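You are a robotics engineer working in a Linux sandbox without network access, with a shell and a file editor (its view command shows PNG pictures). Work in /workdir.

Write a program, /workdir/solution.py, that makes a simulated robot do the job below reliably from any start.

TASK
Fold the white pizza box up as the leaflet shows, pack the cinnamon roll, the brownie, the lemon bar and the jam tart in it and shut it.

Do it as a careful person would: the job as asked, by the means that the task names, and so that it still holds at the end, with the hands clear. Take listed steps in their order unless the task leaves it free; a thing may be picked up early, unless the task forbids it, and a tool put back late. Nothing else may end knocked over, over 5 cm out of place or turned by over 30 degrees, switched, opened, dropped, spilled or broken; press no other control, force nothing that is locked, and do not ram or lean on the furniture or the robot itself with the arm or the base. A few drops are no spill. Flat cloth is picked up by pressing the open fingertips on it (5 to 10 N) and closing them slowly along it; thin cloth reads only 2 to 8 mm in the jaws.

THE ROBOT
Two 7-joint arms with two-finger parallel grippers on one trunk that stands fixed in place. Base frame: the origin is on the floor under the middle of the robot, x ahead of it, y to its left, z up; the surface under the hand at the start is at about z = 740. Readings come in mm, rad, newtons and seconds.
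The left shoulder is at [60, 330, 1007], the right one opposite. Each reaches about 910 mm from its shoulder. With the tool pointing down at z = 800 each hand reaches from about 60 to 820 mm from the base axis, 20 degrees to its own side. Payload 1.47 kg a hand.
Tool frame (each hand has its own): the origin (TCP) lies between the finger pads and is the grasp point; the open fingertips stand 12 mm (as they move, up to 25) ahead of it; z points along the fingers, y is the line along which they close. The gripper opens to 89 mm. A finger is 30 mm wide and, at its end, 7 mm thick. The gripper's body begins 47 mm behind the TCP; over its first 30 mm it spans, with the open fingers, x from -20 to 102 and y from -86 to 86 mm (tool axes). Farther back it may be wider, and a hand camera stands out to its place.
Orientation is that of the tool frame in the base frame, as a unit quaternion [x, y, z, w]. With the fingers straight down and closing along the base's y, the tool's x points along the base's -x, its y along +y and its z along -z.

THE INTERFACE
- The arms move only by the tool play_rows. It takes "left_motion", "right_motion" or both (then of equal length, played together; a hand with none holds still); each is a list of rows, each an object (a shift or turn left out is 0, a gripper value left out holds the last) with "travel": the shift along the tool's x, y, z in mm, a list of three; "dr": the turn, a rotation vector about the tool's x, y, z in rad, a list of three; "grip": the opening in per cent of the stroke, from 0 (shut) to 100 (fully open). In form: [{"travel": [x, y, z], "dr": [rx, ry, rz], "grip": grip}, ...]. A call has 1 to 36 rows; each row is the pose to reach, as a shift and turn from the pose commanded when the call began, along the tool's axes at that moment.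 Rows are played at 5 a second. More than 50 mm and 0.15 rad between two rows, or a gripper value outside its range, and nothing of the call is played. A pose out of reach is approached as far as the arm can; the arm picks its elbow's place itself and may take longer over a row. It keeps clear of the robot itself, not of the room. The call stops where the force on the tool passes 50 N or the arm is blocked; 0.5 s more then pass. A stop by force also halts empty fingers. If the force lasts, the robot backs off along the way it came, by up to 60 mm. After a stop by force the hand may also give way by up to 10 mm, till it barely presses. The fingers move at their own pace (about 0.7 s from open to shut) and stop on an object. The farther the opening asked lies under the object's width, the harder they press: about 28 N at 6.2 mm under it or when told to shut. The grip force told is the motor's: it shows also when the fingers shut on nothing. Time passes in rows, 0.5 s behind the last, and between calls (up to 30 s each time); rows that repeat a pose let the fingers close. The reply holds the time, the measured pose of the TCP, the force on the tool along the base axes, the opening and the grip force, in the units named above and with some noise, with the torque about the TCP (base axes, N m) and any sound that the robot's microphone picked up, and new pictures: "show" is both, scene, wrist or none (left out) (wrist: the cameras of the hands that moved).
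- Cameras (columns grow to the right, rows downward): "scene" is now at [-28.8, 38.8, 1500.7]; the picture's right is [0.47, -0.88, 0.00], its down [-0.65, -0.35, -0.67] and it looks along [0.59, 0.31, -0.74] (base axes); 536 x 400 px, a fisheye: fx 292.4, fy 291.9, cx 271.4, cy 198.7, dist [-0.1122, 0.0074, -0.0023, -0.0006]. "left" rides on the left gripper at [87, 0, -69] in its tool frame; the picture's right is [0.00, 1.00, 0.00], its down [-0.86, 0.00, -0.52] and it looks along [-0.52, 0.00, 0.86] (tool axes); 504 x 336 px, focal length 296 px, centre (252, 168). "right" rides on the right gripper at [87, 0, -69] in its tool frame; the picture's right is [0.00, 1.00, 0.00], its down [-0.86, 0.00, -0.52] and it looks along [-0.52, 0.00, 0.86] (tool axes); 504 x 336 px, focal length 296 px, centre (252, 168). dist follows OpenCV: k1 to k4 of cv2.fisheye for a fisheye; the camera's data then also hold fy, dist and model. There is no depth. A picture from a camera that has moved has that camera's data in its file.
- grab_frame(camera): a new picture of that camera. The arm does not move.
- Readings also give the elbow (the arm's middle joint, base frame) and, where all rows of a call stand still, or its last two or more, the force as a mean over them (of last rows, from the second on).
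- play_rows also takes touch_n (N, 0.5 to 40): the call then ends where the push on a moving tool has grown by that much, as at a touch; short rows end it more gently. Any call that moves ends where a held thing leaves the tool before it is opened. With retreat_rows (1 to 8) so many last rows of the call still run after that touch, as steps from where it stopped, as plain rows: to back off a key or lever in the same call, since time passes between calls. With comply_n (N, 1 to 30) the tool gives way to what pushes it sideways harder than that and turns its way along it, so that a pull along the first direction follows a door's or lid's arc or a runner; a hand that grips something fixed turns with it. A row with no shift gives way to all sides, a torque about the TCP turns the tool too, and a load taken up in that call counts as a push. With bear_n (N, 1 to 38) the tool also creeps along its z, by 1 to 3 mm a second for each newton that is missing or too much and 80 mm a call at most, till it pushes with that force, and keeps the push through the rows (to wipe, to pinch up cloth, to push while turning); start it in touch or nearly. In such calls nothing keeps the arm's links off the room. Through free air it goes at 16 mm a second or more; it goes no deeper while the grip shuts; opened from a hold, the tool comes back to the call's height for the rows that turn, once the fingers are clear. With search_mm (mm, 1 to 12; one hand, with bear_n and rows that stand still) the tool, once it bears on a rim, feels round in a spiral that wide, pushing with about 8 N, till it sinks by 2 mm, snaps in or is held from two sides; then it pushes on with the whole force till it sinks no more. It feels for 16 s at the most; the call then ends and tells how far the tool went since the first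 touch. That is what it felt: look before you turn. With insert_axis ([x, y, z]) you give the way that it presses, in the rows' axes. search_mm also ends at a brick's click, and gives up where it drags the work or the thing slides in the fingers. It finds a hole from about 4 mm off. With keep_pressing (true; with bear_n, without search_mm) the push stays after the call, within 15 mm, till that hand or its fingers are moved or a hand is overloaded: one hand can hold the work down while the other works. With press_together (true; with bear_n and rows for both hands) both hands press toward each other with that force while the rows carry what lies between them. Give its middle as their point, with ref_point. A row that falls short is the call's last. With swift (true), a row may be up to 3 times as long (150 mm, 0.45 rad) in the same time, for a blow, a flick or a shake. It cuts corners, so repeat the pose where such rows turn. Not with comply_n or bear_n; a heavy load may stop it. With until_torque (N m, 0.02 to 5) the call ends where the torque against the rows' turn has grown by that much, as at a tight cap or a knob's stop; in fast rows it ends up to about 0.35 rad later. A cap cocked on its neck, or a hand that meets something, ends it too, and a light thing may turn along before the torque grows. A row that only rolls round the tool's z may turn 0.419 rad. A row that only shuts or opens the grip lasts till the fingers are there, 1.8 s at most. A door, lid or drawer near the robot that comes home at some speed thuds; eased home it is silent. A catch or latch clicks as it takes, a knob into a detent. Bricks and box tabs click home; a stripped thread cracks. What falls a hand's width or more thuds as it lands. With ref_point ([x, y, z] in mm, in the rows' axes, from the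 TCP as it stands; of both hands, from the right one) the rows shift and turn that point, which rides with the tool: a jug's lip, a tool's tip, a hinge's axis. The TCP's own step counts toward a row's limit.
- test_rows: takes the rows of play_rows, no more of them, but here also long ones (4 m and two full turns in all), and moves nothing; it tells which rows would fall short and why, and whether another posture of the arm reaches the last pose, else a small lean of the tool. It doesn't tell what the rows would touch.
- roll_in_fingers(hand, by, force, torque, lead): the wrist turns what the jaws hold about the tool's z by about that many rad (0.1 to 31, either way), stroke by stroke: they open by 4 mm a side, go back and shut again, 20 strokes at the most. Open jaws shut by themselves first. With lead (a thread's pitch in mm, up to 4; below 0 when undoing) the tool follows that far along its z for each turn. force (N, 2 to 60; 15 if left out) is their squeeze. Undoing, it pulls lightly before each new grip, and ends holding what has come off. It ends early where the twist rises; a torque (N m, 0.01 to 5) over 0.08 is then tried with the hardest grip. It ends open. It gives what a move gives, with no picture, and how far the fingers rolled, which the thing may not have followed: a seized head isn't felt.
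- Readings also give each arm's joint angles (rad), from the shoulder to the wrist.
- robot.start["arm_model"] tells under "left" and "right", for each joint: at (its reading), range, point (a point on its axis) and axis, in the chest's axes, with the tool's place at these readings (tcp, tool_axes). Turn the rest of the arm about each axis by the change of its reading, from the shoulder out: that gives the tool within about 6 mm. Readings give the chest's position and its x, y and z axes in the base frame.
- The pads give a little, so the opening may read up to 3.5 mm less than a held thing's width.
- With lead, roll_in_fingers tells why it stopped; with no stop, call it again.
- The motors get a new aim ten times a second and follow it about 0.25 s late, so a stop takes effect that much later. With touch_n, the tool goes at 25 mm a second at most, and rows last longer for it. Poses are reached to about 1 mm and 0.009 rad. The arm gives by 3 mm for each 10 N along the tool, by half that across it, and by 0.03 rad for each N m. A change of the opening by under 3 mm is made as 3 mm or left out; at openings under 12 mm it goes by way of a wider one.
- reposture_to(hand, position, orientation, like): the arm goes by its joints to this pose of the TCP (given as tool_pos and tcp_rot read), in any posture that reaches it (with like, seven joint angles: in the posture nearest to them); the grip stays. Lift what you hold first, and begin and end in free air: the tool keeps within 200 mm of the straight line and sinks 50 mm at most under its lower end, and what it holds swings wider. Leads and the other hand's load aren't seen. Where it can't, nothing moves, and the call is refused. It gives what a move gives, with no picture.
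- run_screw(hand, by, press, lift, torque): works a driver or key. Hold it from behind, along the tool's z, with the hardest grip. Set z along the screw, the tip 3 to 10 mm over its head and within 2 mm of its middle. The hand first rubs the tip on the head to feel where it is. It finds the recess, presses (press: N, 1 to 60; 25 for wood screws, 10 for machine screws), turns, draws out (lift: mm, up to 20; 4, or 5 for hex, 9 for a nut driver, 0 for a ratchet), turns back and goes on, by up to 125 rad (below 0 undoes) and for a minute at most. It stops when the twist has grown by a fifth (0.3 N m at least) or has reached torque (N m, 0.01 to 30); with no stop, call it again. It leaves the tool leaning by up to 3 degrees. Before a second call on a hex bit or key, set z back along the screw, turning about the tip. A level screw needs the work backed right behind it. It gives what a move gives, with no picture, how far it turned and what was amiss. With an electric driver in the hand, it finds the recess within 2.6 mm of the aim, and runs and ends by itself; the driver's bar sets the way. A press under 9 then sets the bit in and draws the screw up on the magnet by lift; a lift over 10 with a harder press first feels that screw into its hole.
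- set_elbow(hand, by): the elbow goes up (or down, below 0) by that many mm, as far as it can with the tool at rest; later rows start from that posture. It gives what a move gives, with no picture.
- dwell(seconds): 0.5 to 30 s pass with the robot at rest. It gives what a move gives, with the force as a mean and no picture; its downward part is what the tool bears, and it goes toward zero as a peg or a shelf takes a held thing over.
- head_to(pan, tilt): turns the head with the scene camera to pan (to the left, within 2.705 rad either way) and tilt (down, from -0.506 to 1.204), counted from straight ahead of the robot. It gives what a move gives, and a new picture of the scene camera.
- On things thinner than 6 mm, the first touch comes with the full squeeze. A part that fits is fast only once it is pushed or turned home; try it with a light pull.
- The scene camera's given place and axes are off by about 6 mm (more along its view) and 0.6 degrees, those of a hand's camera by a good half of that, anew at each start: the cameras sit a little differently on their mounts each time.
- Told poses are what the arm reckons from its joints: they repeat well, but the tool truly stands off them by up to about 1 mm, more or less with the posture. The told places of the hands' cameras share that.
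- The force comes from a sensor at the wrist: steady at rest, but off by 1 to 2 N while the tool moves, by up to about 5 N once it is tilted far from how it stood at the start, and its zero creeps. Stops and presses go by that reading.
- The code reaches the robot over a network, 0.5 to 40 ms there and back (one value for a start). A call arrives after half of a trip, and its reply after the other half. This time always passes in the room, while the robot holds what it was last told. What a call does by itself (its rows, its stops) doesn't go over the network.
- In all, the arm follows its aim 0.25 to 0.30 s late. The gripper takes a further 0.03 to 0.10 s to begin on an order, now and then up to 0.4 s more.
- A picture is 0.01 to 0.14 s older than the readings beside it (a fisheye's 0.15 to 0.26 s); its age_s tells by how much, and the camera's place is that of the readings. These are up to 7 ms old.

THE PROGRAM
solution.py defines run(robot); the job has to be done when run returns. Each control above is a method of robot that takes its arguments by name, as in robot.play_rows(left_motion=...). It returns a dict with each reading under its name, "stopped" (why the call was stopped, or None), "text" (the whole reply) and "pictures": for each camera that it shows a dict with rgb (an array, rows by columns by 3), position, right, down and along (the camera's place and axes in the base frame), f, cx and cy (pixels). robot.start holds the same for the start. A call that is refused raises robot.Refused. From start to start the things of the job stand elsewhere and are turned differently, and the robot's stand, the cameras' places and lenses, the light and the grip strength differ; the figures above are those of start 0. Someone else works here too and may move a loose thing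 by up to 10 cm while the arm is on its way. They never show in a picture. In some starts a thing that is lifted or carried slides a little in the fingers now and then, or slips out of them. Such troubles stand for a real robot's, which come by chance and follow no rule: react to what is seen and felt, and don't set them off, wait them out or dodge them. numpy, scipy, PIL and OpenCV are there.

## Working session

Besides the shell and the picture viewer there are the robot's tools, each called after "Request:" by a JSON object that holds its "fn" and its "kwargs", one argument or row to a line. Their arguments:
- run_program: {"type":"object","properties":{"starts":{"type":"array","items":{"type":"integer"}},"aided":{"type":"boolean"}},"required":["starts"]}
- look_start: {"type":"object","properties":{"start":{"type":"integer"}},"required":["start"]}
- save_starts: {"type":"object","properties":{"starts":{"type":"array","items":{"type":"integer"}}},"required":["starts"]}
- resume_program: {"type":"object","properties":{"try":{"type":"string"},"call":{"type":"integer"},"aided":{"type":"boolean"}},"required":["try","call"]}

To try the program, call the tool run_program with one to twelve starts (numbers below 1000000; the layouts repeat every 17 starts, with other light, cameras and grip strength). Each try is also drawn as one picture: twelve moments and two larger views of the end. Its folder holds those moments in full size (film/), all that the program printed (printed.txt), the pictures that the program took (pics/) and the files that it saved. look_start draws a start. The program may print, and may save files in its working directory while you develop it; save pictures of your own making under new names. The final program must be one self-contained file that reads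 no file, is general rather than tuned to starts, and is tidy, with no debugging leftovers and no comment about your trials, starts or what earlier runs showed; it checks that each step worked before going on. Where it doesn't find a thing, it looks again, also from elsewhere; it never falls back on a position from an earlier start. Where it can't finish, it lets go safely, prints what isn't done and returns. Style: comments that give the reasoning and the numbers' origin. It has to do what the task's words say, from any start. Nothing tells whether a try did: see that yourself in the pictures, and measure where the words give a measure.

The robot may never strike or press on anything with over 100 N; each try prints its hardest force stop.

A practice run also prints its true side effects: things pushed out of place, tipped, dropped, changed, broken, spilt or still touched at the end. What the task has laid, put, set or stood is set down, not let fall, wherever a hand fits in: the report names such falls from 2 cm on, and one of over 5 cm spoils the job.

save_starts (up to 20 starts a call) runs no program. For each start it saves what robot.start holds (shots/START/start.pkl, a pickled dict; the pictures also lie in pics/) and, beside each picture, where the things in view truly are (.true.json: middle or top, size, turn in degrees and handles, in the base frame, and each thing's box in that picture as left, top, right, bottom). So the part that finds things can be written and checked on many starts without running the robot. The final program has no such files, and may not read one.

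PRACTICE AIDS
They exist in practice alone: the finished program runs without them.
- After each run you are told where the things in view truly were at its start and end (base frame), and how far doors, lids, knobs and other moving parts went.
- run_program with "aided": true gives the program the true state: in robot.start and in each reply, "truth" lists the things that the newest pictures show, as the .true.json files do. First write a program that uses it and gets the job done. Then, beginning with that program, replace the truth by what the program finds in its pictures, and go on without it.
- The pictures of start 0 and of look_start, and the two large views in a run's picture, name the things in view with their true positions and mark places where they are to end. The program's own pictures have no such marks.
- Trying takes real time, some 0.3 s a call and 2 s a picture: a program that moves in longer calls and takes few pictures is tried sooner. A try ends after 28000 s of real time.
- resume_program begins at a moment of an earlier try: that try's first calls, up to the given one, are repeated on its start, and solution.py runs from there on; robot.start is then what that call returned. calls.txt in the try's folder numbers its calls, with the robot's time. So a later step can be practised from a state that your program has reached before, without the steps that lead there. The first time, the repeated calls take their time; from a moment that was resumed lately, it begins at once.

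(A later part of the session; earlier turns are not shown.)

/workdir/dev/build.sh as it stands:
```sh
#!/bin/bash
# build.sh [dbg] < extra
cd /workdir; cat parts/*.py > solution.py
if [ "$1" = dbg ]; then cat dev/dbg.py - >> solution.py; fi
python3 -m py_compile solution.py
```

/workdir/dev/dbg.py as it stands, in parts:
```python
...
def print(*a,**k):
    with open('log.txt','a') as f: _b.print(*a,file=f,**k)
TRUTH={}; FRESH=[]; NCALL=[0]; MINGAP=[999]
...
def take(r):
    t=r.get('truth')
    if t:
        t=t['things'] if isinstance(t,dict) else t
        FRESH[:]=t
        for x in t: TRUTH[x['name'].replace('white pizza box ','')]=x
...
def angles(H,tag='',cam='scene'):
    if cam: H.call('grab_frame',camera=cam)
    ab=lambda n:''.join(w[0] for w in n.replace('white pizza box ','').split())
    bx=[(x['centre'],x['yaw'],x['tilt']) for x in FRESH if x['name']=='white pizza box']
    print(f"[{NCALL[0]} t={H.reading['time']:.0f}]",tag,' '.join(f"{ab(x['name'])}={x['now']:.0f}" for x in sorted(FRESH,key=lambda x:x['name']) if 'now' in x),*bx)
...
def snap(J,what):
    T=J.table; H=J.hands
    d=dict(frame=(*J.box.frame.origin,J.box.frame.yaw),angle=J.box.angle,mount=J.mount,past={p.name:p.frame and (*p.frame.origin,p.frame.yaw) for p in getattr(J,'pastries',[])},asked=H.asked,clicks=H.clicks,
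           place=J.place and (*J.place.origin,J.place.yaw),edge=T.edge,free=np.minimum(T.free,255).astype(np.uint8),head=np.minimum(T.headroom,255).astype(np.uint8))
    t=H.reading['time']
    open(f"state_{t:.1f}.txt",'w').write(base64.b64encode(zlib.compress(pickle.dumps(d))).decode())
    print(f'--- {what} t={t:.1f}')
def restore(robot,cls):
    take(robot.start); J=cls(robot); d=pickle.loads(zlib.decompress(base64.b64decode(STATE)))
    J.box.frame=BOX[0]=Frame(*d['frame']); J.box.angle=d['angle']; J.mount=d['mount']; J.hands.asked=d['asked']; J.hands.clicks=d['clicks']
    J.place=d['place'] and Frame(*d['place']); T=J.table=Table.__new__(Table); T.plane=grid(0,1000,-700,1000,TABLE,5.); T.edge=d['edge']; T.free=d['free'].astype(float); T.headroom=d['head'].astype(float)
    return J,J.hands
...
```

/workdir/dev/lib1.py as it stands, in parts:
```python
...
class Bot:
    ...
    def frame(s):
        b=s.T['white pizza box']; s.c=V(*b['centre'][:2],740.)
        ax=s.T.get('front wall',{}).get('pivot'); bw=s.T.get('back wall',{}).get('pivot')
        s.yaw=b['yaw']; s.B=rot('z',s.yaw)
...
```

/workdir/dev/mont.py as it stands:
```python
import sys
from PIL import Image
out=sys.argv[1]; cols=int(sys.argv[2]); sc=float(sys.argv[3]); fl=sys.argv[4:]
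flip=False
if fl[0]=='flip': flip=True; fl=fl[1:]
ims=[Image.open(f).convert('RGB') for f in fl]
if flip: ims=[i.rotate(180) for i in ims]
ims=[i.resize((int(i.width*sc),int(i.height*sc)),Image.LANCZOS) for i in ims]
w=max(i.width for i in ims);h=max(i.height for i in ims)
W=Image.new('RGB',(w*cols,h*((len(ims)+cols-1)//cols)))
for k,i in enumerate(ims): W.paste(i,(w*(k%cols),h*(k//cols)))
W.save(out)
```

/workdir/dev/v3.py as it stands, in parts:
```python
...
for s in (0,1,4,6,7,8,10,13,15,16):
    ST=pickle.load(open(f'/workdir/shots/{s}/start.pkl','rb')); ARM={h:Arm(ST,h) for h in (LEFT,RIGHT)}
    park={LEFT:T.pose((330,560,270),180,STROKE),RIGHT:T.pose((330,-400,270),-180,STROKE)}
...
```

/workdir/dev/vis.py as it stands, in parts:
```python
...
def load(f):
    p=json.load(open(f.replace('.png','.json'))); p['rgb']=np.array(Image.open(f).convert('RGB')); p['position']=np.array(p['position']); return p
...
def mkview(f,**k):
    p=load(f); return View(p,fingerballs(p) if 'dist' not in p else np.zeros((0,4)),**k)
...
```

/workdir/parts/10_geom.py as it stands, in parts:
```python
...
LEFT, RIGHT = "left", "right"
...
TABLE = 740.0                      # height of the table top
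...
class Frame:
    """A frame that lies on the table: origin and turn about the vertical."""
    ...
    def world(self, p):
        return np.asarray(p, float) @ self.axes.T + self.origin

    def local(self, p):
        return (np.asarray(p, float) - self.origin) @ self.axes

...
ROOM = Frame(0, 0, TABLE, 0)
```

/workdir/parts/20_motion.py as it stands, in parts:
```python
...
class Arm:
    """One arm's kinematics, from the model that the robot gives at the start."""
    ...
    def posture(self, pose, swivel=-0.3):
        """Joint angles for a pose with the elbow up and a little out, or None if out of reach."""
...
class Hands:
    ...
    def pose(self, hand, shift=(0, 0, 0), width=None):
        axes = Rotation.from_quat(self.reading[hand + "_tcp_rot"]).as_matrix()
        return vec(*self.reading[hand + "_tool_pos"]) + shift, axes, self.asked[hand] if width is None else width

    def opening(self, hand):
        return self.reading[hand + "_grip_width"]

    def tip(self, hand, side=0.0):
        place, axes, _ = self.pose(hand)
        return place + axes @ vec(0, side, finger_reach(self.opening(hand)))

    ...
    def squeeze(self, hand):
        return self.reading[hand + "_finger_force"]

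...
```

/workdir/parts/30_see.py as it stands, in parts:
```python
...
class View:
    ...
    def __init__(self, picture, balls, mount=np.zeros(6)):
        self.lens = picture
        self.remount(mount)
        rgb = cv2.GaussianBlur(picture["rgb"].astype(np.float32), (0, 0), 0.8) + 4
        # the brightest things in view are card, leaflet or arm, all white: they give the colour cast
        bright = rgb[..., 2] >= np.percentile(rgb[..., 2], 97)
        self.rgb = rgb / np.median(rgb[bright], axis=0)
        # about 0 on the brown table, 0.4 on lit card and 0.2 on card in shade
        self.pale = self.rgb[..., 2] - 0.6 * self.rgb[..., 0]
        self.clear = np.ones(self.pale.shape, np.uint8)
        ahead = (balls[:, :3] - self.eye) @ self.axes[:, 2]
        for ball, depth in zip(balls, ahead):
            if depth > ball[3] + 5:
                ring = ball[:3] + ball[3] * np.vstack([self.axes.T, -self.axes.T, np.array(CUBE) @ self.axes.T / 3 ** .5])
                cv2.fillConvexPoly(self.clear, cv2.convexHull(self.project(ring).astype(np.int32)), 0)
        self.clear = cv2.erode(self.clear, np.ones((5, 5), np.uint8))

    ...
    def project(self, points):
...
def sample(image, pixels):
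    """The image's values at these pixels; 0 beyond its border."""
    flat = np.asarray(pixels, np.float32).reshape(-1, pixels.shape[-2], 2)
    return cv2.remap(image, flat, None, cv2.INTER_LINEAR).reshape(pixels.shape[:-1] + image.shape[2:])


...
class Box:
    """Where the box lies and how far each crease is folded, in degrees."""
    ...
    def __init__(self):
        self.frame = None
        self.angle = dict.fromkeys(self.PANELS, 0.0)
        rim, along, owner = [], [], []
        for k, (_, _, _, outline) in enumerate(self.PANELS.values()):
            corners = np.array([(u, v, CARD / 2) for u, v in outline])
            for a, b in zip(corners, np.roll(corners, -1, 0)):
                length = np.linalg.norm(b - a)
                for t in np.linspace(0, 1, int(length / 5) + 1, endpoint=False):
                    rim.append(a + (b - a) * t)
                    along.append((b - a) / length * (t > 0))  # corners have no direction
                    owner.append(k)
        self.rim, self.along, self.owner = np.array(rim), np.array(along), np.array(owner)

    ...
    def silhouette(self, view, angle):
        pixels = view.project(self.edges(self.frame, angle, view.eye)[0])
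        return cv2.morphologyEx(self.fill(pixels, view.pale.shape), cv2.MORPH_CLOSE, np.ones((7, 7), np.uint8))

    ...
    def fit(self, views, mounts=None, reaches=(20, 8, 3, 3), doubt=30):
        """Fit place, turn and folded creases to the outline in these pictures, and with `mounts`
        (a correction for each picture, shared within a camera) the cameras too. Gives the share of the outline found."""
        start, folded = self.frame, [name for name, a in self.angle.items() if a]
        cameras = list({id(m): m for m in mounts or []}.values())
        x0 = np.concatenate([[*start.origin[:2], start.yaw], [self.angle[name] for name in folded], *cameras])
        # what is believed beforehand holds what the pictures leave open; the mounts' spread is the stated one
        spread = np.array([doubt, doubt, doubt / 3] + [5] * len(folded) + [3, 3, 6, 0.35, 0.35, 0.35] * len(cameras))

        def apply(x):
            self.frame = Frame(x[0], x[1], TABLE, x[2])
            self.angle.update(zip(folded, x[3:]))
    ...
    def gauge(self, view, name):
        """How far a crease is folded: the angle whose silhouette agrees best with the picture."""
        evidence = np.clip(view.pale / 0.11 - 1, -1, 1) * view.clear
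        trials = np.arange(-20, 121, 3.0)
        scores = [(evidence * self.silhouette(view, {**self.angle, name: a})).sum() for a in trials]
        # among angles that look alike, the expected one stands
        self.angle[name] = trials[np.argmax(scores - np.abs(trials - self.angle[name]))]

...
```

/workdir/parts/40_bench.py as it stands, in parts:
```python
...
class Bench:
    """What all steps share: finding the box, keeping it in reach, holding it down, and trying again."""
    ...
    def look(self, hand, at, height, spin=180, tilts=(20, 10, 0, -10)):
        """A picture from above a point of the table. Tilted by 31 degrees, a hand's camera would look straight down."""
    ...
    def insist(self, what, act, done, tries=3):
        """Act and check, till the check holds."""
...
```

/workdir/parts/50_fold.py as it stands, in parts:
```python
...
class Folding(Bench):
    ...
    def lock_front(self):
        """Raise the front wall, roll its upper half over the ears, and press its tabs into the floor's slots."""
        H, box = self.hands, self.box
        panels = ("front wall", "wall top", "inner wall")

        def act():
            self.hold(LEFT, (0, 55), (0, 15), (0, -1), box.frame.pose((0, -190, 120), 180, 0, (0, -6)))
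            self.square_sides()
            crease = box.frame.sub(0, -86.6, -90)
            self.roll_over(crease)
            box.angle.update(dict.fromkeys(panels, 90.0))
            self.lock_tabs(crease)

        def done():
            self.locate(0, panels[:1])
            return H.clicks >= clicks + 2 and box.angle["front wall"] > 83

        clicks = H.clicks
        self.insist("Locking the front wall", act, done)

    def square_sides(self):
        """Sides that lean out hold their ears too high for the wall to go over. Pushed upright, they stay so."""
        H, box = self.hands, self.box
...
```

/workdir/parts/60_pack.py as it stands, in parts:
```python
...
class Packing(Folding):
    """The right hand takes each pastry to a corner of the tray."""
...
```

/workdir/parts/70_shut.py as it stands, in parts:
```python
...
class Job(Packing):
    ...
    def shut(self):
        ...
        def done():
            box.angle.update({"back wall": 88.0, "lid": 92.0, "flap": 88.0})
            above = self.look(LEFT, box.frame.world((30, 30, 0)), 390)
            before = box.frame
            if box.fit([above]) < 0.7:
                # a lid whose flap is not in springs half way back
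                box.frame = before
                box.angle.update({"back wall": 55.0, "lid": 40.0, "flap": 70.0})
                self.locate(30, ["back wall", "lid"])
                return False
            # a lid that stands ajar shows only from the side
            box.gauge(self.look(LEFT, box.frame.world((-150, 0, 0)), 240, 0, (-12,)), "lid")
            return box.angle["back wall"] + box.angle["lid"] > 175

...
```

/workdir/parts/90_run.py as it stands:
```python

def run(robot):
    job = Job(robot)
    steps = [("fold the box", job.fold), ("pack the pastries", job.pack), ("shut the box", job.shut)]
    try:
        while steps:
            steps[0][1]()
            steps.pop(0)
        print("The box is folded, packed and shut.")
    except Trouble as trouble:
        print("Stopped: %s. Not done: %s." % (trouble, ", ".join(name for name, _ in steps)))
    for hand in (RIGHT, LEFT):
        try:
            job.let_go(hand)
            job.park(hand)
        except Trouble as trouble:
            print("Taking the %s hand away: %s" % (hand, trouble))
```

```bash
cd /workdir && python3 - <<'EOF'
def sub(p,a,b,n=1):
    s=open(p).read(); assert a in s,(p,a); open(p,'w').write(s.replace(a,b,n))
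p='parts/30_see.py'
sub(p,"        self.angle = dict.fromkeys(self.PANELS, 0.0)\n","        self.angle = dict.fromkeys(self.PANELS, 0.0)\n        self.locked = set()  # creases that can no longer move\n")
sub(p,"for name, a in self.angle.items() if a]","for name, a in self.angle.items() if a and name not in self.locked]")
p='parts/50_fold.py'
sub(p,'''        self.insist("Locking the front wall", act, done)
''','''        self.insist("Locking the front wall", act, done)
        box.locked = {*panels, "near side", "far side", "near front ear", "far front ear"}
        box.angle.update(dict.fromkeys(box.locked, 89.5))
''')
p='parts/70_shut.py'
sub(p,'''            above = self.look(LEFT, box.frame.world((30, 30, 0)), 390)
            before = box.frame
            if box.fit([above]) < 0.7:
''','''            above = self.look(LEFT, box.frame.world((30, 30, 0)), 390)
            before = box.frame
            share = box.fit([above])
            box.gauge(above, "lid")
            if share < 0.7 or box.angle["lid"] < 70:
''')
sub('dev/dbg.py',"angle=J.box.angle,","angle=J.box.angle,locked=J.box.locked,")
sub('dev/dbg.py',"J.box.angle=d['angle'];","J.box.angle=d['angle']; J.box.locked=d.get('locked',set());")
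open('dev/dbg.py','a').write('''
_run=run
def tp(p):
    t=TRUTH[p.name]; return np.array(t['centre'])
_carry=Packing.carry
def _dbgcarry(self,p):
    snap(self,'carry '+p.name); return _carry(self,p)
Packing.carry=_dbgcarry
_gs=Packing.grip_softly
def _dbggs(self,p):
    w=_gs(self,p); H=self.hands; print(f"  grip {p.name} ask {w:.1f} is {H.opening(RIGHT)} F {H.squeeze(RIGHT)} score {p.score:.2f} off",H.tip(RIGHT)[:2]-tp(p)[:2]); return w
Packing.grip_softly=_dbggs
_it=Packing.in_tray
def _dbgit(self):
    r=_it(self); print('  tray',[(p.name[:3],round(float(p.score),2),*self.box.frame.local(tp(p))[:2].round().tolist()) for p in r]); return r
Packing.in_tray=_dbgit
_init=Bench.__init__; JOB=[None]
def _dbginit(self,r): _init(self,r); JOB[0]=self
Bench.__init__=_dbginit
''')
open('dev/r_full.py','w').write('''def run(robot):
    take(robot.start); _run(robot); angles(JOB[0].hands,'end')
''')
EOF
cat > dev/sum.sh <<'EOF'
#!/bin/bash
# sum.sh RUN_PREFIX : the things worth reading in each try's log
for d in /workdir/runs/$1_start*; do echo "== $(basename $d)"; grep -v "^---\|locate q=0.[89]\|locate q=1\|survey q=0.[7-9]\|calibrate q=0.[89]\|left the tool\|heard: click\|  tray \|  grip " $d/log.txt | sed -E 's/ +/ /g; s/\[ /[/g; s/ \]/]/g; s/ g [0-9]+//g' | cut -c1-${2:-190}; grep "^---" $d/log.txt | sed 's/ t=.*//' | uniq -c | awk '$1>1'; grep -h "Error\|Traceback" $d/printed.txt; done
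EOF
chmod +x dev/sum.sh; dev/build.sh dbg < dev/r_full.py
```

```text
(no output)
```

Request:
{"fn": "run_program", "kwargs": {
  "starts": [0,1,4,16],
  "aided": true
}}

```text
start 0: the program ran to its end; ended at 1047 s after 562 calls; force stops 0; side effects: none; picture: runs/058_start0/film.png
truly, at the start (base frame, mm): white pizza box middle [463.0, 300.0, 741.0], turned -23.0 degrees; cinnamon roll middle [432.0, -30.0, 758.0], turned -29.0 degrees; white pizza box inside top [464.0, 302.0, 743.0], turned -23.0 degrees; brownie middle [454.0, -140.0, 755.0], turned -24.0 degrees; lemon bar middle [390.0, -105.0, 755.0], turned -33.0 degrees; jam tart middle [495.0, -64.0, 754.0], turned -29.0 degrees; baking tin middle [443.0, -85.0, 744.0], turned -29.0 degrees; white pizza box front wall middle [421.0, 199.0, 741.0], turned to -0.0 degrees (shut 90.0, open 0.0); white pizza box inner wall middle [400.0, 149.0, 741.0], turned to 0.0 degrees (shut 90.0, open 0.0); white pizza box wall top middle [410.0, 174.0, 741.0], turned to -0.0 degrees (shut 90.0, open 0.0); white pizza box left front ear middle [323.0, 237.0, 741.0], turned to -0.0 degrees (shut 90.0, open 0.0); white pizza box right front ear middle [517.0, 156.0, 741.0], turned to -0.0 degrees (shut 90.0, open 0.0); white pizza box left side middle [366.0, 341.0, 741.0], turned to 0.0 degrees (shut 90.0, open 0.0); leaflet middle [748.0, 79.0, 873.0], turned -87.0 degrees; white pizza box right side middle [560.0, 260.0, 741.0], turned to 0.0 degrees (shut 90.0, open 0.0); white pizza box back wall middle [505.0, 402.0, 741.0], turned to -0.0 degrees (shut 90.0, open 0.0)
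truly, at the end (base frame, mm): white pizza box back wall middle [430.0, 237.0, 765.0], turned to 87.4 degrees (shut 90.0, open 0.0); baking tin middle [443.0, -85.0, 744.0], turned -29.0 degrees
truly, parts that move: white pizza box front wall turns from 90 (shut) to 0 (open) degrees: -0 at the start, -0.5 to 90.7 on the way, 89.4 at the end; white pizza box inner wall turns from 90 (shut) to 0 (open) degrees: 0 at the start, 0 to 109 on the way, 90 at the end; white pizza box wall top turns from 90 (shut) to 0 (open) degrees: -0 at the start, -0.1 to 97.9 on the way, 89.2 at the end; white pizza box left front ear turns from 90 (shut) to 0 (open) degrees: -0 at the start, -27.6 to 157.7 on the way, 89.6 at the end; white pizza box right front ear turns from 90 (shut) to 0 (open) degrees: -0 at the start, -21.3 to 156.4 on the way, 89.6 at the end; white pizza box left side turns from 90 (shut) to 0 (open) degrees: 0 at the start, 0 to 146 on the way, 90 at the end; white pizza box right side turns from 90 (shut) to 0 (open) degrees: 0 at the start, 0 to 143.8 on the way, 89.3 at the end; white pizza box back wall turns from 90 (shut) to 0 (open) degrees: -0 at the start, -1.9 to 90.5 on the way, 87.4 at the end

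start 1: the program ran to its end; ended at 271 s after 166 calls; force stops 0; side effects: none; picture: runs/058_start1/film.png
truly, at the start (base frame, mm): white pizza box middle [413.0, 235.0, 741.0], turned 20.0 degrees; cinnamon roll middle [455.0, -134.0, 758.0], turned 86.0 degrees; white pizza box inside top [413.0, 237.0, 743.0], turned 20.0 degrees; brownie middle [545.0, -67.0, 755.0], turned 91.0 degrees; lemon bar middle [541.0, -139.0, 755.0], turned 82.0 degrees; jam tart middle [459.0, -62.0, 754.0], turned 86.0 degrees; leaflet middle [727.0, 359.0, 873.0], turned -98.0 degrees; white pizza box right back ear middle [474.0, 374.0, 741.0], turned to 0.0 degrees (shut 90.0, open 0.0); baking tin middle [500.0, -100.0, 744.0], turned 86.0 degrees; white pizza box right side middle [512.0, 271.0, 741.0], turned to 0.0 degrees (shut 90.0, open 0.0); white pizza box right lid wing middle [427.0, 473.0, 741.0], turned to 0.0 degrees (shut 90.0, open 0.0); white pizza box back wall middle [375.0, 338.0, 741.0], turned to -0.0 degrees (shut 90.0, open 0.0); white pizza box right front ear middle [551.0, 166.0, 741.0], turned to -0.0 degrees (shut 90.0, open 0.0); white pizza box inner wall middle [470.0, 81.0, 741.0], turned to 0.0 degrees (shut 90.0, open 0.0); white pizza box lid middle [339.0, 437.0, 741.0], turned to 0.0 degrees (shut 90.0, open 0.0); white pizza box front wall middle [451.0, 131.0, 741.0], turned to -0.0 degrees (shut 90.0, open 0.0)
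truly, at the end (base frame, mm): white pizza box middle [406.0, 219.0, 742.0], turned 2.0 degrees; cinnamon roll middle [455.0, -134.0, 758.0], turned 86.0 degrees; white pizza box inside top [406.0, 220.0, 743.0], turned 2.0 degrees; brownie middle [545.0, -67.0, 755.0], turned 91.0 degrees; lemon bar middle [541.0, -139.0, 755.0], turned 82.0 degrees; jam tart middle [459.0, -62.0, 754.0], turned 86.0 degrees; white pizza box lid flap middle [393.0, 534.0, 741.0], turned to 0.0 degrees (shut 90.0, open 0.0); white pizza box left lid wing middle [302.0, 433.0, 742.0], turned to 0.0 degrees (shut 90.0, open 0.0); white pizza box lid middle [397.0, 434.0, 741.0], turned to 0.0 degrees (shut 90.0, open 0.0); white pizza box right lid wing middle [492.0, 441.0, 742.0], turned to 0.0 degrees (shut 90.0, open 0.0); white pizza box left back ear middle [313.0, 324.0, 765.0], turned to -12.2 degrees (shut 90.0, open 0.0); white pizza box back wall middle [401.0, 329.0, 742.0], turned to -0.0 degrees (shut 90.0, open 0.0); white pizza box right back ear middle [489.0, 332.0, 764.0], turned to -8.1 degrees (shut 90.0, open 0.0); airlock bell middle [420.0, -680.0, 761.0], turned -90.0 degrees; white pizza box left side middle [323.0, 215.0, 765.0], turned to 86.2 degrees (shut 90.0, open 0.0); baking tin middle [500.0, -100.0, 744.0], turned 86.0 degrees
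truly, parts that move: white pizza box right back ear turns from 90 (shut) to 0 (open) degrees: 0 at the start, -21.9 to 0 on the way, -8.1 at the end; white pizza box right side turns from 90 (shut) to 0 (open) degrees: 0 at the start, 0 to 144 on the way, 84.3 at the end; white pizza box right lid wing turns from 90 (shut) to 0 (open) degrees: 0 at the start, 0 to 0 on the way, 0 at the end; white pizza box back wall turns from 90 (shut) to 0 (open) degrees: -0 at the start, -0 to -0 on the way, -0 at the end; white pizza box right front ear turns from 90 (shut) to 0 (open) degrees: -0 at the start, -22 to -0 on the way, -8.2 at the end; white pizza box inner wall turns from 90 (shut) to 0 (open) degrees: 0 at the start, 0 to 0.1 on the way, 0.1 at the end; white pizza box lid turns from 90 (shut) to 0 (open) degrees: 0 at the start, 0 to 0 on the way, 0 at the end; white pizza box front wall turns from 90 (shut) to 0 (open) degrees: -0 at the start, -0 to -0 on the way, 0 at the end

start 4: the program ran to its end; ended at 516 s after 290 calls; force stops 0; side effects: none; picture: runs/058_start4/film.png
truly, at the start (base frame, mm): white pizza box middle [411.0, 188.0, 741.0], turned 171.0 degrees; cinnamon roll middle [561.0, -176.0, 758.0], turned 3.0 degrees; white pizza box inside top [411.0, 186.0, 743.0], turned 171.0 degrees; brownie middle [637.0, -258.0, 755.0], turned 8.0 degrees; lemon bar middle [566.0, -262.0, 755.0], turned -1.0 degrees; jam tart middle [633.0, -172.0, 754.0], turned 3.0 degrees; baking tin middle [599.0, -217.0, 744.0], turned 3.0 degrees; white pizza box back wall middle [394.0, 79.0, 741.0], turned to -0.0 degrees (shut 90.0, open 0.0); white pizza box left side middle [515.0, 171.0, 741.0], turned to 0.0 degrees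 (shut 90.0, open 0.0); white pizza box left back ear middle [498.0, 63.0, 741.0], turned to 0.0 degrees (shut 90.0, open 0.0); white pizza box right side middle [307.0, 204.0, 741.0], turned to -0.0 degrees (shut 90.0, open 0.0); white pizza box right back ear middle [290.0, 96.0, 741.0], turned to 0.0 degrees (shut 90.0, open 0.0); white pizza box front wall middle [429.0, 297.0, 741.0], turned to -0.0 degrees (shut 90.0, open 0.0); white pizza box lid middle [377.0, -25.0, 741.0], turned to -0.0 degrees (shut 90.0, open 0.0); white pizza box left lid wing middle [471.0, -43.0, 741.0], turned to 0.0 degrees (shut 90.0, open 0.0); white pizza box left front ear middle [533.0, 282.0, 741.0], turned to -0.0 degrees (shut 90.0, open 0.0)
truly, at the end (base frame, mm): white pizza box middle [436.0, 180.0, 741.0], turned 2.0 degrees; cinnamon roll middle [561.0, -176.0, 758.0], turned 3.0 degrees; white pizza box inside top [436.0, 181.0, 743.0], turned 2.0 degrees; brownie middle [637.0, -258.0, 755.0], turned 8.0 degrees; lemon bar middle [566.0, -262.0, 755.0], turned -1.0 degrees; jam tart middle [633.0, -172.0, 754.0], turned 3.0 degrees; white pizza box lid flap middle [424.0, 495.0, 742.0], turned to 0.0 degrees (shut 90.0, open 0.0); white pizza box left lid wing middle [333.0, 394.0, 742.0], turned to 0.1 degrees (shut 90.0, open 0.0); white pizza box lid middle [428.0, 395.0, 742.0], turned to -0.0 degrees (shut 90.0, open 0.0); white pizza box right lid wing middle [523.0, 401.0, 742.0], turned to 0.0 degrees (shut 90.0, open 0.0); white pizza box left back ear middle [377.0, 265.0, 765.0], turned to 81.1 degrees (shut 90.0, open 0.0); white pizza box back wall middle [432.0, 290.0, 741.0], turned to 0.0 degrees (shut 90.0, open 0.0); white pizza box right back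 ear middle [488.0, 268.0, 765.0], turned to 83.4 degrees (shut 90.0, open 0.0); baking tin middle [599.0, -217.0, 744.0], turned 3.0 degrees
truly, parts that move: white pizza box back wall turns from 90 (shut) to 0 (open) degrees: -0 at the start, -1.9 to 0.6 on the way, 0 at the end; white pizza box left side turns from 90 (shut) to 0 (open) degrees: 0 at the start, 0 to 146.5 on the way, 89.1 at the end; white pizza box left back ear turns from 90 (shut) to 0 (open) degrees: 0 at the start, -27.9 to 144.7 on the way, 81.1 at the end; white pizza box right side turns from 90 (shut) to 0 (open) degrees: -0 at the start, -0 to 144.6 on the way, 89.1 at the end; white pizza box right back ear turns from 90 (shut) to 0 (open) degrees: 0 at the start, -23.7 to 146.7 on the way, 83.4 at the end; white pizza box front wall turns from 90 (shut) to 0 (open) degrees: -0 at the start, -2.4 to 90.6 on the way, 89.4 at the end; white pizza box lid turns from 90 (shut) to 0 (open) degrees: -0 at the start, -0 to 0.1 on the way, -0 at the end; white pizza box left lid wing turns from 90 (shut) to 0 (open) degrees: 0 at the start, 0 to 0.1 on the way, 0.1 at the end

start 16: the program ran to its end; ended at 992 s after 545 calls; force stops 0; side effects: none; picture: runs/058_start16/film.png
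truly, at the start (base frame, mm): white pizza box middle [518.0, 208.0, 741.0], turned 49.0 degrees; cinnamon roll middle [570.0, -223.0, 758.0], turned 88.0 degrees; white pizza box inside top [517.0, 209.0, 743.0], turned 49.0 degrees; brownie middle [658.0, -154.0, 755.0], turned 93.0 degrees; lemon bar middle [656.0, -226.0, 755.0], turned 84.0 degrees; jam tart middle [572.0, -151.0, 754.0], turned 88.0 degrees; baking tin middle [614.0, -189.0, 744.0], turned 88.0 degrees; white pizza box left back ear middle [367.0, 201.0, 741.0], turned to 0.0 degrees (shut 90.0, open 0.0); white pizza box left side middle [449.0, 129.0, 741.0], turned to 0.0 degrees (shut 90.0, open 0.0); white pizza box back wall middle [435.0, 281.0, 741.0], turned to -0.0 degrees (shut 90.0, open 0.0); white pizza box left lid wing middle [291.0, 280.0, 741.0], turned to 0.0 degrees (shut 90.0, open 0.0); white pizza box lid middle [356.0, 350.0, 741.0], turned to -0.0 degrees (shut 90.0, open 0.0); white pizza box left front ear middle [534.0, 55.0, 741.0], turned to -0.0 degrees (shut 90.0, open 0.0); white pizza box right back ear middle [505.0, 359.0, 741.0], turned to 0.0 degrees (shut 90.0, open 0.0); white pizza box front wall middle [601.0, 135.0, 741.0], turned to -0.0 degrees (shut 90.0, open 0.0); white pizza box right side middle [588.0, 287.0, 741.0], turned to -0.0 degrees (shut 90.0, open 0.0)
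truly, at the end (base frame, mm): white pizza box back wall middle [473.0, 223.0, 765.0], turned to 87.3 degrees (shut 90.0, open 0.0)
truly, parts that move: white pizza box left back ear turns from 90 (shut) to 0 (open) degrees: 0 at the start, -25.5 to 146.4 on the way, 89.4 at the end; white pizza box left side turns from 90 (shut) to 0 (open) degrees: 0 at the start, 0 to 145.3 on the way, 89.8 at the end; white pizza box back wall turns from 90 (shut) to 0 (open) degrees: -0 at the start, -1.9 to 90.5 on the way, 87.3 at the end; white pizza box left lid wing turns from 90 (shut) to 0 (open) degrees: 0 at the start, 0 to 158.7 on the way, 93.4 at the end; white pizza box lid turns from 90 (shut) to 0 (open) degrees: -0 at the start, -0.2 to 93 on the way, 93 at the end; white pizza box left front ear turns from 90 (shut) to 0 (open) degrees: -0 at the start, -25.5 to 156.3 on the way, 89.6 at the end; white pizza box right back ear turns from 90 (shut) to 0 (open) degrees: 0 at the start, -22.4 to 143.5 on the way, 89.4 at the end; white pizza box front wall turns from 90 (shut) to 0 (open) degrees: -0 at the start, -2.5 to 90.6 on the way, 89.4 at the end
```

```bash
cd /workdir; dev/sum.sh 058
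```

```text
== 058_start0
[7 t=13] survey q=1.00 [460.6 299.8] -22.6 err [-2.4 -0.4] 0.0 
[43 t=82] survey q=1.00 [426.9 258.2] -0.2 err [-0.7 -1.2] 0.2 
[69 t=134] calibrate q=1.00 [428.4 259.2] -0.3 err [0.8 -0.1] 0.1 
Stopped: Shutting the lid did not work out. Not done: shut the box.
[507 t=1047] end bw=87 lbe=89 rbe=89 ([431.0, 149.0, 741.0], 0.0, 0)
== 058_start1
[100 t=200] locate q=0.76 [403.9 213.] 2.5 err [0.5 -1.4] 0.1 ns=87/86 fs=84/84
[108 t=214] hold q=0.30 [405.4 214.8] 2.8 err [0.6 -0.8] 0.2 ns=87/86 fs=84/84
Folding the back ears: the box has moved
[122 t=237] hold q=0.35 [405.5 215.6] 2.7 err [0.1 -1.8] 0.3 ns=88/86 nbe=-13 fs=85/84 fbe=-8/-8
Folding the back ears: the box has moved
[136 t=259] hold q=0.37 [406.1 217.4] 2.6 err [0.1 -1.2] 0.0 ns=89/86 nbe=-13 fs=86/84 fbe=-8/-8
Folding the back ears: the box has moved
Stopped: Folding the back ears did not work out. Not done: fold the box, pack the pastries, shut the box.
[143 t=271] end bw=-0 lbe=-12 llw=0 ls=86 l=0 lf=0 rbe=-8 rlw=0 ([406.0, 219.0, 742.0], 2.0, 0)
== 058_start16
[25 t=54] survey q=1.00 [487.9 180.] 5.4 err [-4.3 1.8] 0.1 
[126 t=252] hold q=0.57 [494.2 180.2] 1.0 err [-0. 0.6] 0.5 ns=83/85 fs=85/84
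[292 t=565] locate q=0.77 [476.1 143.5] 0.1 err [-0.2 -0.4] 0.0 fw=90 wt=90/86 iw=90 ns=90/89 nfe=90 nbe=78/82 nw=93/94 fs=90/89 ffe=90 fbe=73/81 fw=91/91
 328 act:1018 t=640 gap 1 l tip [77. 55.9 126.1] F [1.6 3. 0.9] w 2.8 r tip [-81.4 -43.4 19.9] F [-0.5 -2.3 1.1] w 3.2 
 329 act:1019 t=647 gap 2 l tip [77.1 56.2 125.7] F [1.5 2.9 1.2] w 2.8 r tip [-81.3 -43.4 19.8] F [-0.7 -2.5 1.1] w 3.2 
Stopped: Shutting the lid did not work out. Not done: shut the box.
[492 t=992] end bw=87 lbe=89 ([475.0, 135.0, 741.0], 1.0, 0)
== 058_start4
[7 t=14] survey q=1.00 [409.2 191.2] 170.9 err [-2.2 3.4] -0.0 
[138 t=298] locate q=0.76 [439.5 176.5] 4.6 err [0.5 -0.9] 0.0 ns=86/86 fs=85/85
Folding the near wing: the right hand does not reach [456. 349. 871.]
Folding the near wing: the right hand does not reach [455. 350. 871.]
Folding the near wing: the right hand does not reach [455. 350. 871.]
Stopped: Folding the near wing did not work out. Not done: fold the box, pack the pastries, shut the box.
[258 t=516] end bw=0 lbe=81 llw=0 l=-0 lf=0 rbe=83 rlw=0 ([436.0, 180.0, 741.0], 2.0, 0)
```

```bash
cd /workdir; for s in 0 16; do echo == $s; grep -h "  grip\|  tray" runs/058_start$s/log.txt | cut -c1-170 | grep -v "tray \[('cin'[^j]*$"; grep " done q\| locate q" runs/058_start$s/calls.log | tail -6 | sed -E 's/ +/ /g; s/(fw|wt|iw|ns|nfe|nbe|fs|ffe|fbe)=[0-9/-]+ ?//g' | cut -c1-160; done; grep "hold q" runs/058_start*/calls.log | awk '{print $1,$4}' | sed 's/runs.058_//; s/.calls.log:.[0-9]*//' | tr '\n' ' '; ls runs/058_start1/pics | tail -14 | grep png; ls runs/058_start0/pics | grep png | tail -8
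```

```text
== 0
  grip cinnamon roll ask 43.0 is 42.1 F 4.9 score 0.77 off [0.2 0.3]
  grip brownie ask 41.0 is 41.7 F 2.4 score 0.88 off [-0.1  0. ]
  grip lemon bar ask 40.2 is 41.3 F 2.6 score 0.88 off [0.  0.1]
  grip jam tart ask 46.0 is 47.2 F 2.4 score 0.94 off [-0.5  0.3]
  tray [('cin', 0.89, 33.0, -34.0), ('bro', 0.91, 33.0, 37.0), ('lem', 0.88, -34.0, 36.0), ('jam', 0.93, -33.0, -33.0)]
[328 t=652] locate q=0.88 [432.3 159.9] 0.1 err [0.6 0. ] 0.1 f=71/70 nw=93/94 
[349 t=701] locate q=0.92 [433.3 158.4] 0.1 err [ 1. -1.2] -0.2 bw=38/40 l=3/-0 f=70/70 nw=93/94 
[349 t=701] locate q=0.93 [433.3 158.4] 0.1 err [ 1. -1.3] -0.2 bw=38/40 l=4/-0 f=70/70 nw=93/94 
[446 t=898] done q=0.74 [431.9 154.3] 0.4 err [ 0.6 -1.8] 0.3 bw=82/87 l=97/93 f=88/87 nw=92/94 
[474 t=968] done q=0.71 [431.8 150.6] 0.4 err [ 0.5 -1.5] 0.4 bw=83/87 l=97/93 f=88/86 nw=92/94 
[503 t=1038] done q=0.74 [431.9 147.9] 0.4 err [ 0.7 -1.4] -0.1 bw=83/87 l=97/93 f=88/86 nw=92/94 
== 16
  grip cinnamon roll ask 43.0 is 43.6 F 2.5 score 0.77 off [-0.7 -0.5]
  grip brownie ask 41.0 is 42.4 F 3.0 score 0.88 off [-1.1 -0.6]
  grip lemon bar ask 40.2 is 41.2 F 3.4 score 0.87 off [-1.  0.]
  grip jam tart ask 46.0 is 47.2 F 3.8 score 0.95 off [-0.7  0.2]
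  tray [('cin', 0.91, 33.0, -33.0), ('bro', 0.89, 34.0, 36.0), ('lem', 0.9, -33.0, 35.0), ('jam', 0.94, -33.0, -33.0)]
[317 t=617] locate q=0.86 [476.8 145.7] 0.2 err [-0.6 0.3] -0.1 f=71/70 nw=93/94 
[338 t=664] locate q=0.91 [477.1 143.9] 0.3 err [ 0.1 -2.5] -0.1 bw=41/40 l=0/-0 f=71/70 nw=93/94 
[338 t=664] locate q=0.91 [477.1 143.8] 0.3 err [ 0.1 -2.5] -0.1 bw=40/40 l=2/-0 f=71/70 nw=93/94 
[432 t=846] done q=0.74 [474.7 140.2] 0.7 err [-0.8 -1.9] 0.1 bw=83/88 l=96/93 f=88/87 nw=92/94 
[460 t=915] done q=0.73 [474.5 137.2] 0.7 err [-0.7 -1.5] 0.1 bw=83/87 l=96/93 f=88/87 nw=92/93 
[488 t=983] done q=0.73 [474.1 133.4] 0.9 err [-0.5 -1.9] -0.1 bw=83/87 l=96/93 f=88/87 nw=92/93 
start0 q=1.00 start0 q=0.97 start0 q=0.75 start0 q=0.71 start0 q=0.78 start0 q=0.92 start0 q=0.98 start0 q=0.97 start0 q=0.82 start1 q=1.00 start1 q=1.00 start1 q=0.30 start1 q=0.35 start1 q=0.37 start16 q=1.00 start16 q=0.94 start16 q=0.57 start16 q=0.75 start16 q=0.70 start16 q=0.92 start16 q=1.00 start16 q=0.93 start16 q=0.88 start4 q=1.00 start4 q=0.99 start4 q=0.70 start4 q=0.73 start4 q=0.70 start4 q=0.92 152_left.png
160_left.png
170_left.png
177_left.png
187_left.png
195_left.png
197_scene.png
520_right.png
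548_left.png
553_left.png
580_left.png
584_left.png
612_left.png
616_left.png
618_scene.png
```

```bash
cd /workdir && ls runs/058_start1/pics | grep png | tail -12 | tr '\n' ' '; python3 dev/mont.py dev/b.png 3 1.05 runs/058_start0/pics/548_left.png runs/058_start0/pics/553_left.png $(ls runs/058_start16/pics/*_left.png | tail -1) $(ls runs/058_start1/pics/*_left.png | tail -7 | head -3)
```

```text
074_right.png 088_right.png 110_left.png 121_left.png 142_left.png 152_left.png 160_left.png 170_left.png 177_left.png 187_left.png 195_left.png 197_scene.png 
```

View /workdir/dev/b.png

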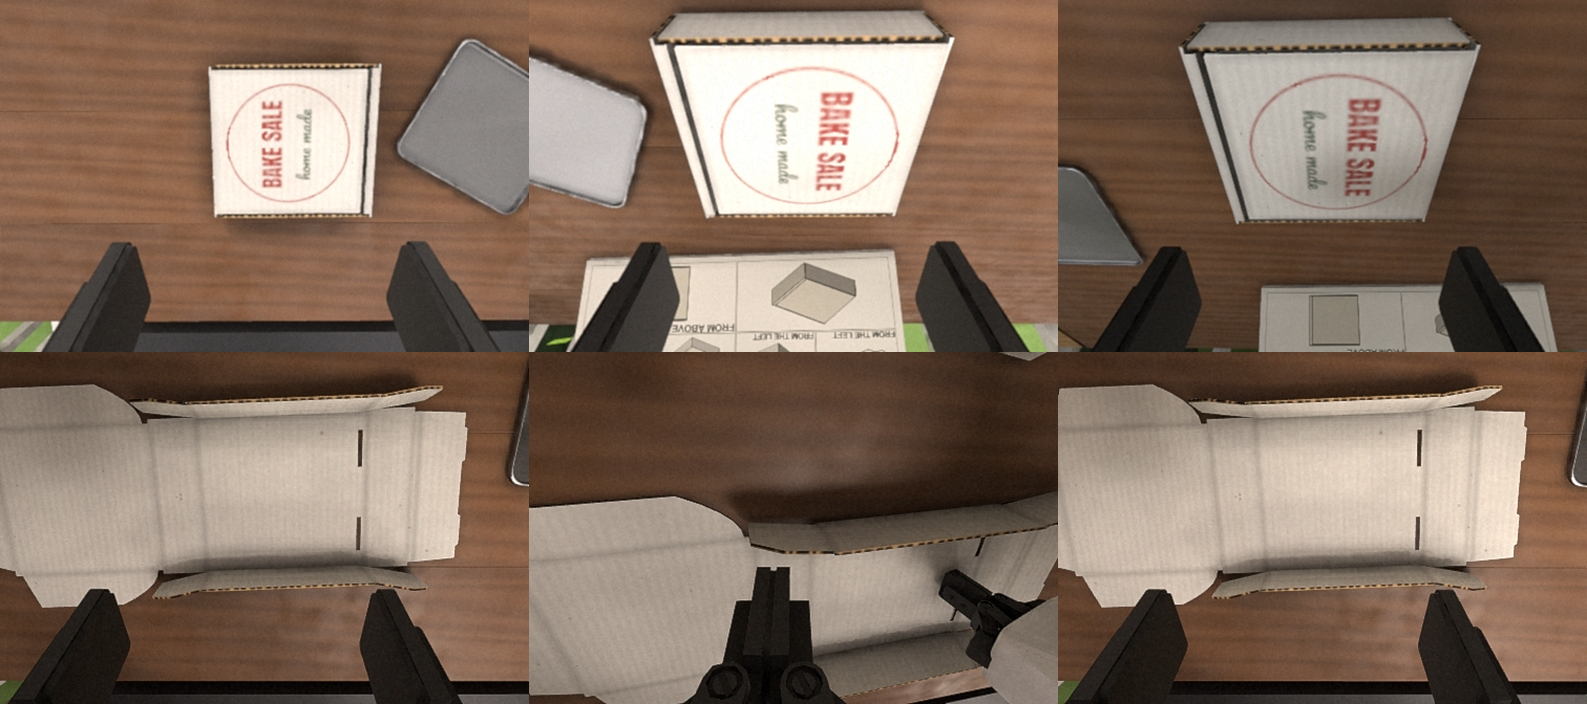

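```bash
cd /workdir && cat > dev/v8.py <<'EOF'
exec(open('/workdir/dev/vis.py').read())
import zlib,base64
ims=[]
for run,top,obl in (('058_start0','548','553'),('058_start16',None,None),('057_start7',None,None)):
    d=f'/workdir/runs/{run}'; L=sorted(glob.glob(d+'/pics/*_left.png'))
    sts=sorted(glob.glob(d+'/state_*.txt'),key=lambda f:float(f.split('_')[-1][:-4])); S=pickle.loads(zlib.decompress(base64.b64decode(open(sts[-1]).read())))
    for a,o in ([(f'{d}/pics/{top}_left.png',f'{d}/pics/{obl}_left.png')] if top else [L[-2:]]+([L[:2]] if '057' in run else [])):
        b=Box(); b.frame=Frame(*S['frame']); b.angle=dict(S['angle']); b.locked=set(b.PANELS)
        for n in ('front wall','wall top','inner wall','near side','far side','near front ear','far front ear','near back ear','far back ear'): b.angle[n]=89.5
        b.angle.update({'back wall':88,'lid':92,'flap':88})
        A=mkview(a,mount=S['mount'][LEFT]); O=mkview(o,mount=S['mount'][LEFT])
        q=b.fit([A]); out=f'{run} q {q:.2f} {b.frame.origin[:2]}'
        for v in (A,O):
            ev=np.clip(v.pale/0.11-1,-1,1)*v.clear; sc=np.array([(ev*b.silhouette(v,{**b.angle,'lid':x})).sum() for x in (40,60,70,80,85,88,92,96)])
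            out+=f' | {(sc-sc[-2]).round().astype(int)}'
        print(out)
        print('   pale over the far edge',[sample(O.pale,O.project(b.frame.world(np.array([(78,v,z) for v in range(-72,-40,4)])))).mean().round(2) for z in (46,50,52,54,56,58,62,70)])
EOF
python3 dev/v8.py | sed 's/np.float32//g'
```

```text
058_start0 q 0.46 [431.68 158.08] | [-4120 -1849  -824  -359   -96    -8     0    -5] | [ 1751 -3502 -3727 -2187 -1107  -488     0   -18]
   pale over the far edge [(0.34), (0.17), (0.05), (0.0), (-0.02), (-0.02), (-0.02), (-0.02)]
058_start16 q 0.43 [474.05 136.86] | [-3198  -969  -378  -177   -40     3     0    -3] | [-4640 -8140 -5330 -2091 -1127  -492     0   -20]
   pale over the far edge [(0.34), (0.13), (0.06), (-0.0), (-0.03), (-0.03), (-0.03), (-0.02)]
057_start7 q 0.45 [478.29 143.53] | [-4011 -1949  -812  -305   -71    -4     0    -2] | [-4823 -7091 -4256 -2243 -1150  -538     0    14]
   pale over the far edge [(0.29), (0.05), (0.01), (-0.03), (-0.02), (-0.03), (-0.03), (-0.03)]
057_start7 q 0.51 [479.04 142.61] | [-3419 -2214 -1022  -223   -53    -2     0    -2] | [-3023 -6691 -4757 -1967 -1007  -478     0     4]
   pale over the far edge [(0.29), (0.12), (0.03), (0.01), (0.01), (0.0), (0.0), (0.0)]
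```

```bash
cd /workdir && cat > dev/reach.py <<'EOF'
import pickle,glob,sys
for f in sorted(glob.glob('/workdir/parts/*.py')): exec(open(f).read())
np.set_printoptions(precision=0, suppress=True, linewidth=170)
for s in range(17):
    st=pickle.load(open(f'/workdir/shots/{s}/start.pkl','rb')); print(s,Arm(st,RIGHT).points[0],end='; ')
print()
st=pickle.load(open('/workdir/shots/4/start.pkl','rb')); A={h:Arm(st,h) for h in (LEFT,RIGHT)}
def poses(B):
    P={}
    for n,(sp,le) in {'nw':((20,180),(12,-28)),'fw':((-15,180),(-8,-28)),'fl':((0,180),(0,-28)),'nw2':((15,165),(5,-32))}.items():
        P[n]=[(RIGHT,B.pose((*sp,z),180,0,le),-0.7) for z in (110,0)]
    P['slot']=[(RIGHT,B.pose((33,36,z),0,50),-0.3) for z in (70,7)]
    P['fs']=[(RIGHT,B.pose((-25,-15,z),180,0,(-8,-28)),-0.7) for z in (110,0)]
    P['sq']=[(RIGHT,B.pose((123,-50,z),180,0,(0,-12)),-0.3) for z in (100,36)]
    P['roll']=[(RIGHT,B.sub(0,-86.6,-90).pose((-36,0,z),-90,0),-0.3) for z in (85,6)]
    P['ns']=[(RIGHT,B.sub(-81.4,-10,180).pose((-30,0,z),-90,24,(15,14)),-0.3) for z in (60,20)]
    P['fe']=[(RIGHT,B.pose((142,-135,z),180,0,(0,-12)),-0.3) for z in (80,20)]
    return P
names=list(poses(ROOM))
for n in names:
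    out=f'{n:5s}'
    for x in (400,430,460,490,520):
        ok=[y for y in range(100,360,10) if all(A[h].posture(p,sw) is not None for h,p,sw in poses(Frame(x,y,TABLE,0))[n])]
        out+=f'  x{x}: y<={max(ok) if ok else 0}'
    print(out)
EOF
python3 dev/reach.py
```

```text
0 [  60. -330. 1007.]; 1 [  60. -330. 1007.]; 2 [  60. -330. 1007.]; 3 [  60. -330. 1007.]; 4 [  60. -330. 1007.]; 5 [  60. -330. 1007.]; 6 [  60. -330. 1007.]; 7 [  60. -330. 1007.]; 8 [  60. -330. 1007.]; 9 [  60. -330. 1007.]; 10 [  60. -330. 1007.]; 11 [  60. -330. 1007.]; 12 [  60. -330. 1007.]; 13 [  60. -330. 1007.]; 14 [  60. -330. 1007.]; 15 [  60. -330. 1007.]; 16 [  60. -330. 1007.]; 
nw     x400: y<=200  x430: y<=180  x460: y<=150  x490: y<=130  x520: y<=100
fw     x400: y<=260  x430: y<=250  x460: y<=230  x490: y<=220  x520: y<=200
fl     x400: y<=240  x430: y<=230  x460: y<=210  x490: y<=190  x520: y<=160
nw2    x400: y<=250  x430: y<=230  x460: y<=210  x490: y<=190  x520: y<=160
slot   x400: y<=250  x430: y<=230  x460: y<=210  x490: y<=180  x520: y<=160
fs     x400: y<=350  x430: y<=350  x460: y<=350  x490: y<=350  x520: y<=350
sq     x400: y<=320  x430: y<=300  x460: y<=270  x490: y<=230  x520: y<=190
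roll   x400: y<=350  x430: y<=330  x460: y<=310  x490: y<=290  x520: y<=270
ns     x400: y<=350  x430: y<=350  x460: y<=350  x490: y<=350  x520: y<=350
fe     x400: y<=350  x430: y<=350  x460: y<=330  x490: y<=300  x520: y<=250
```

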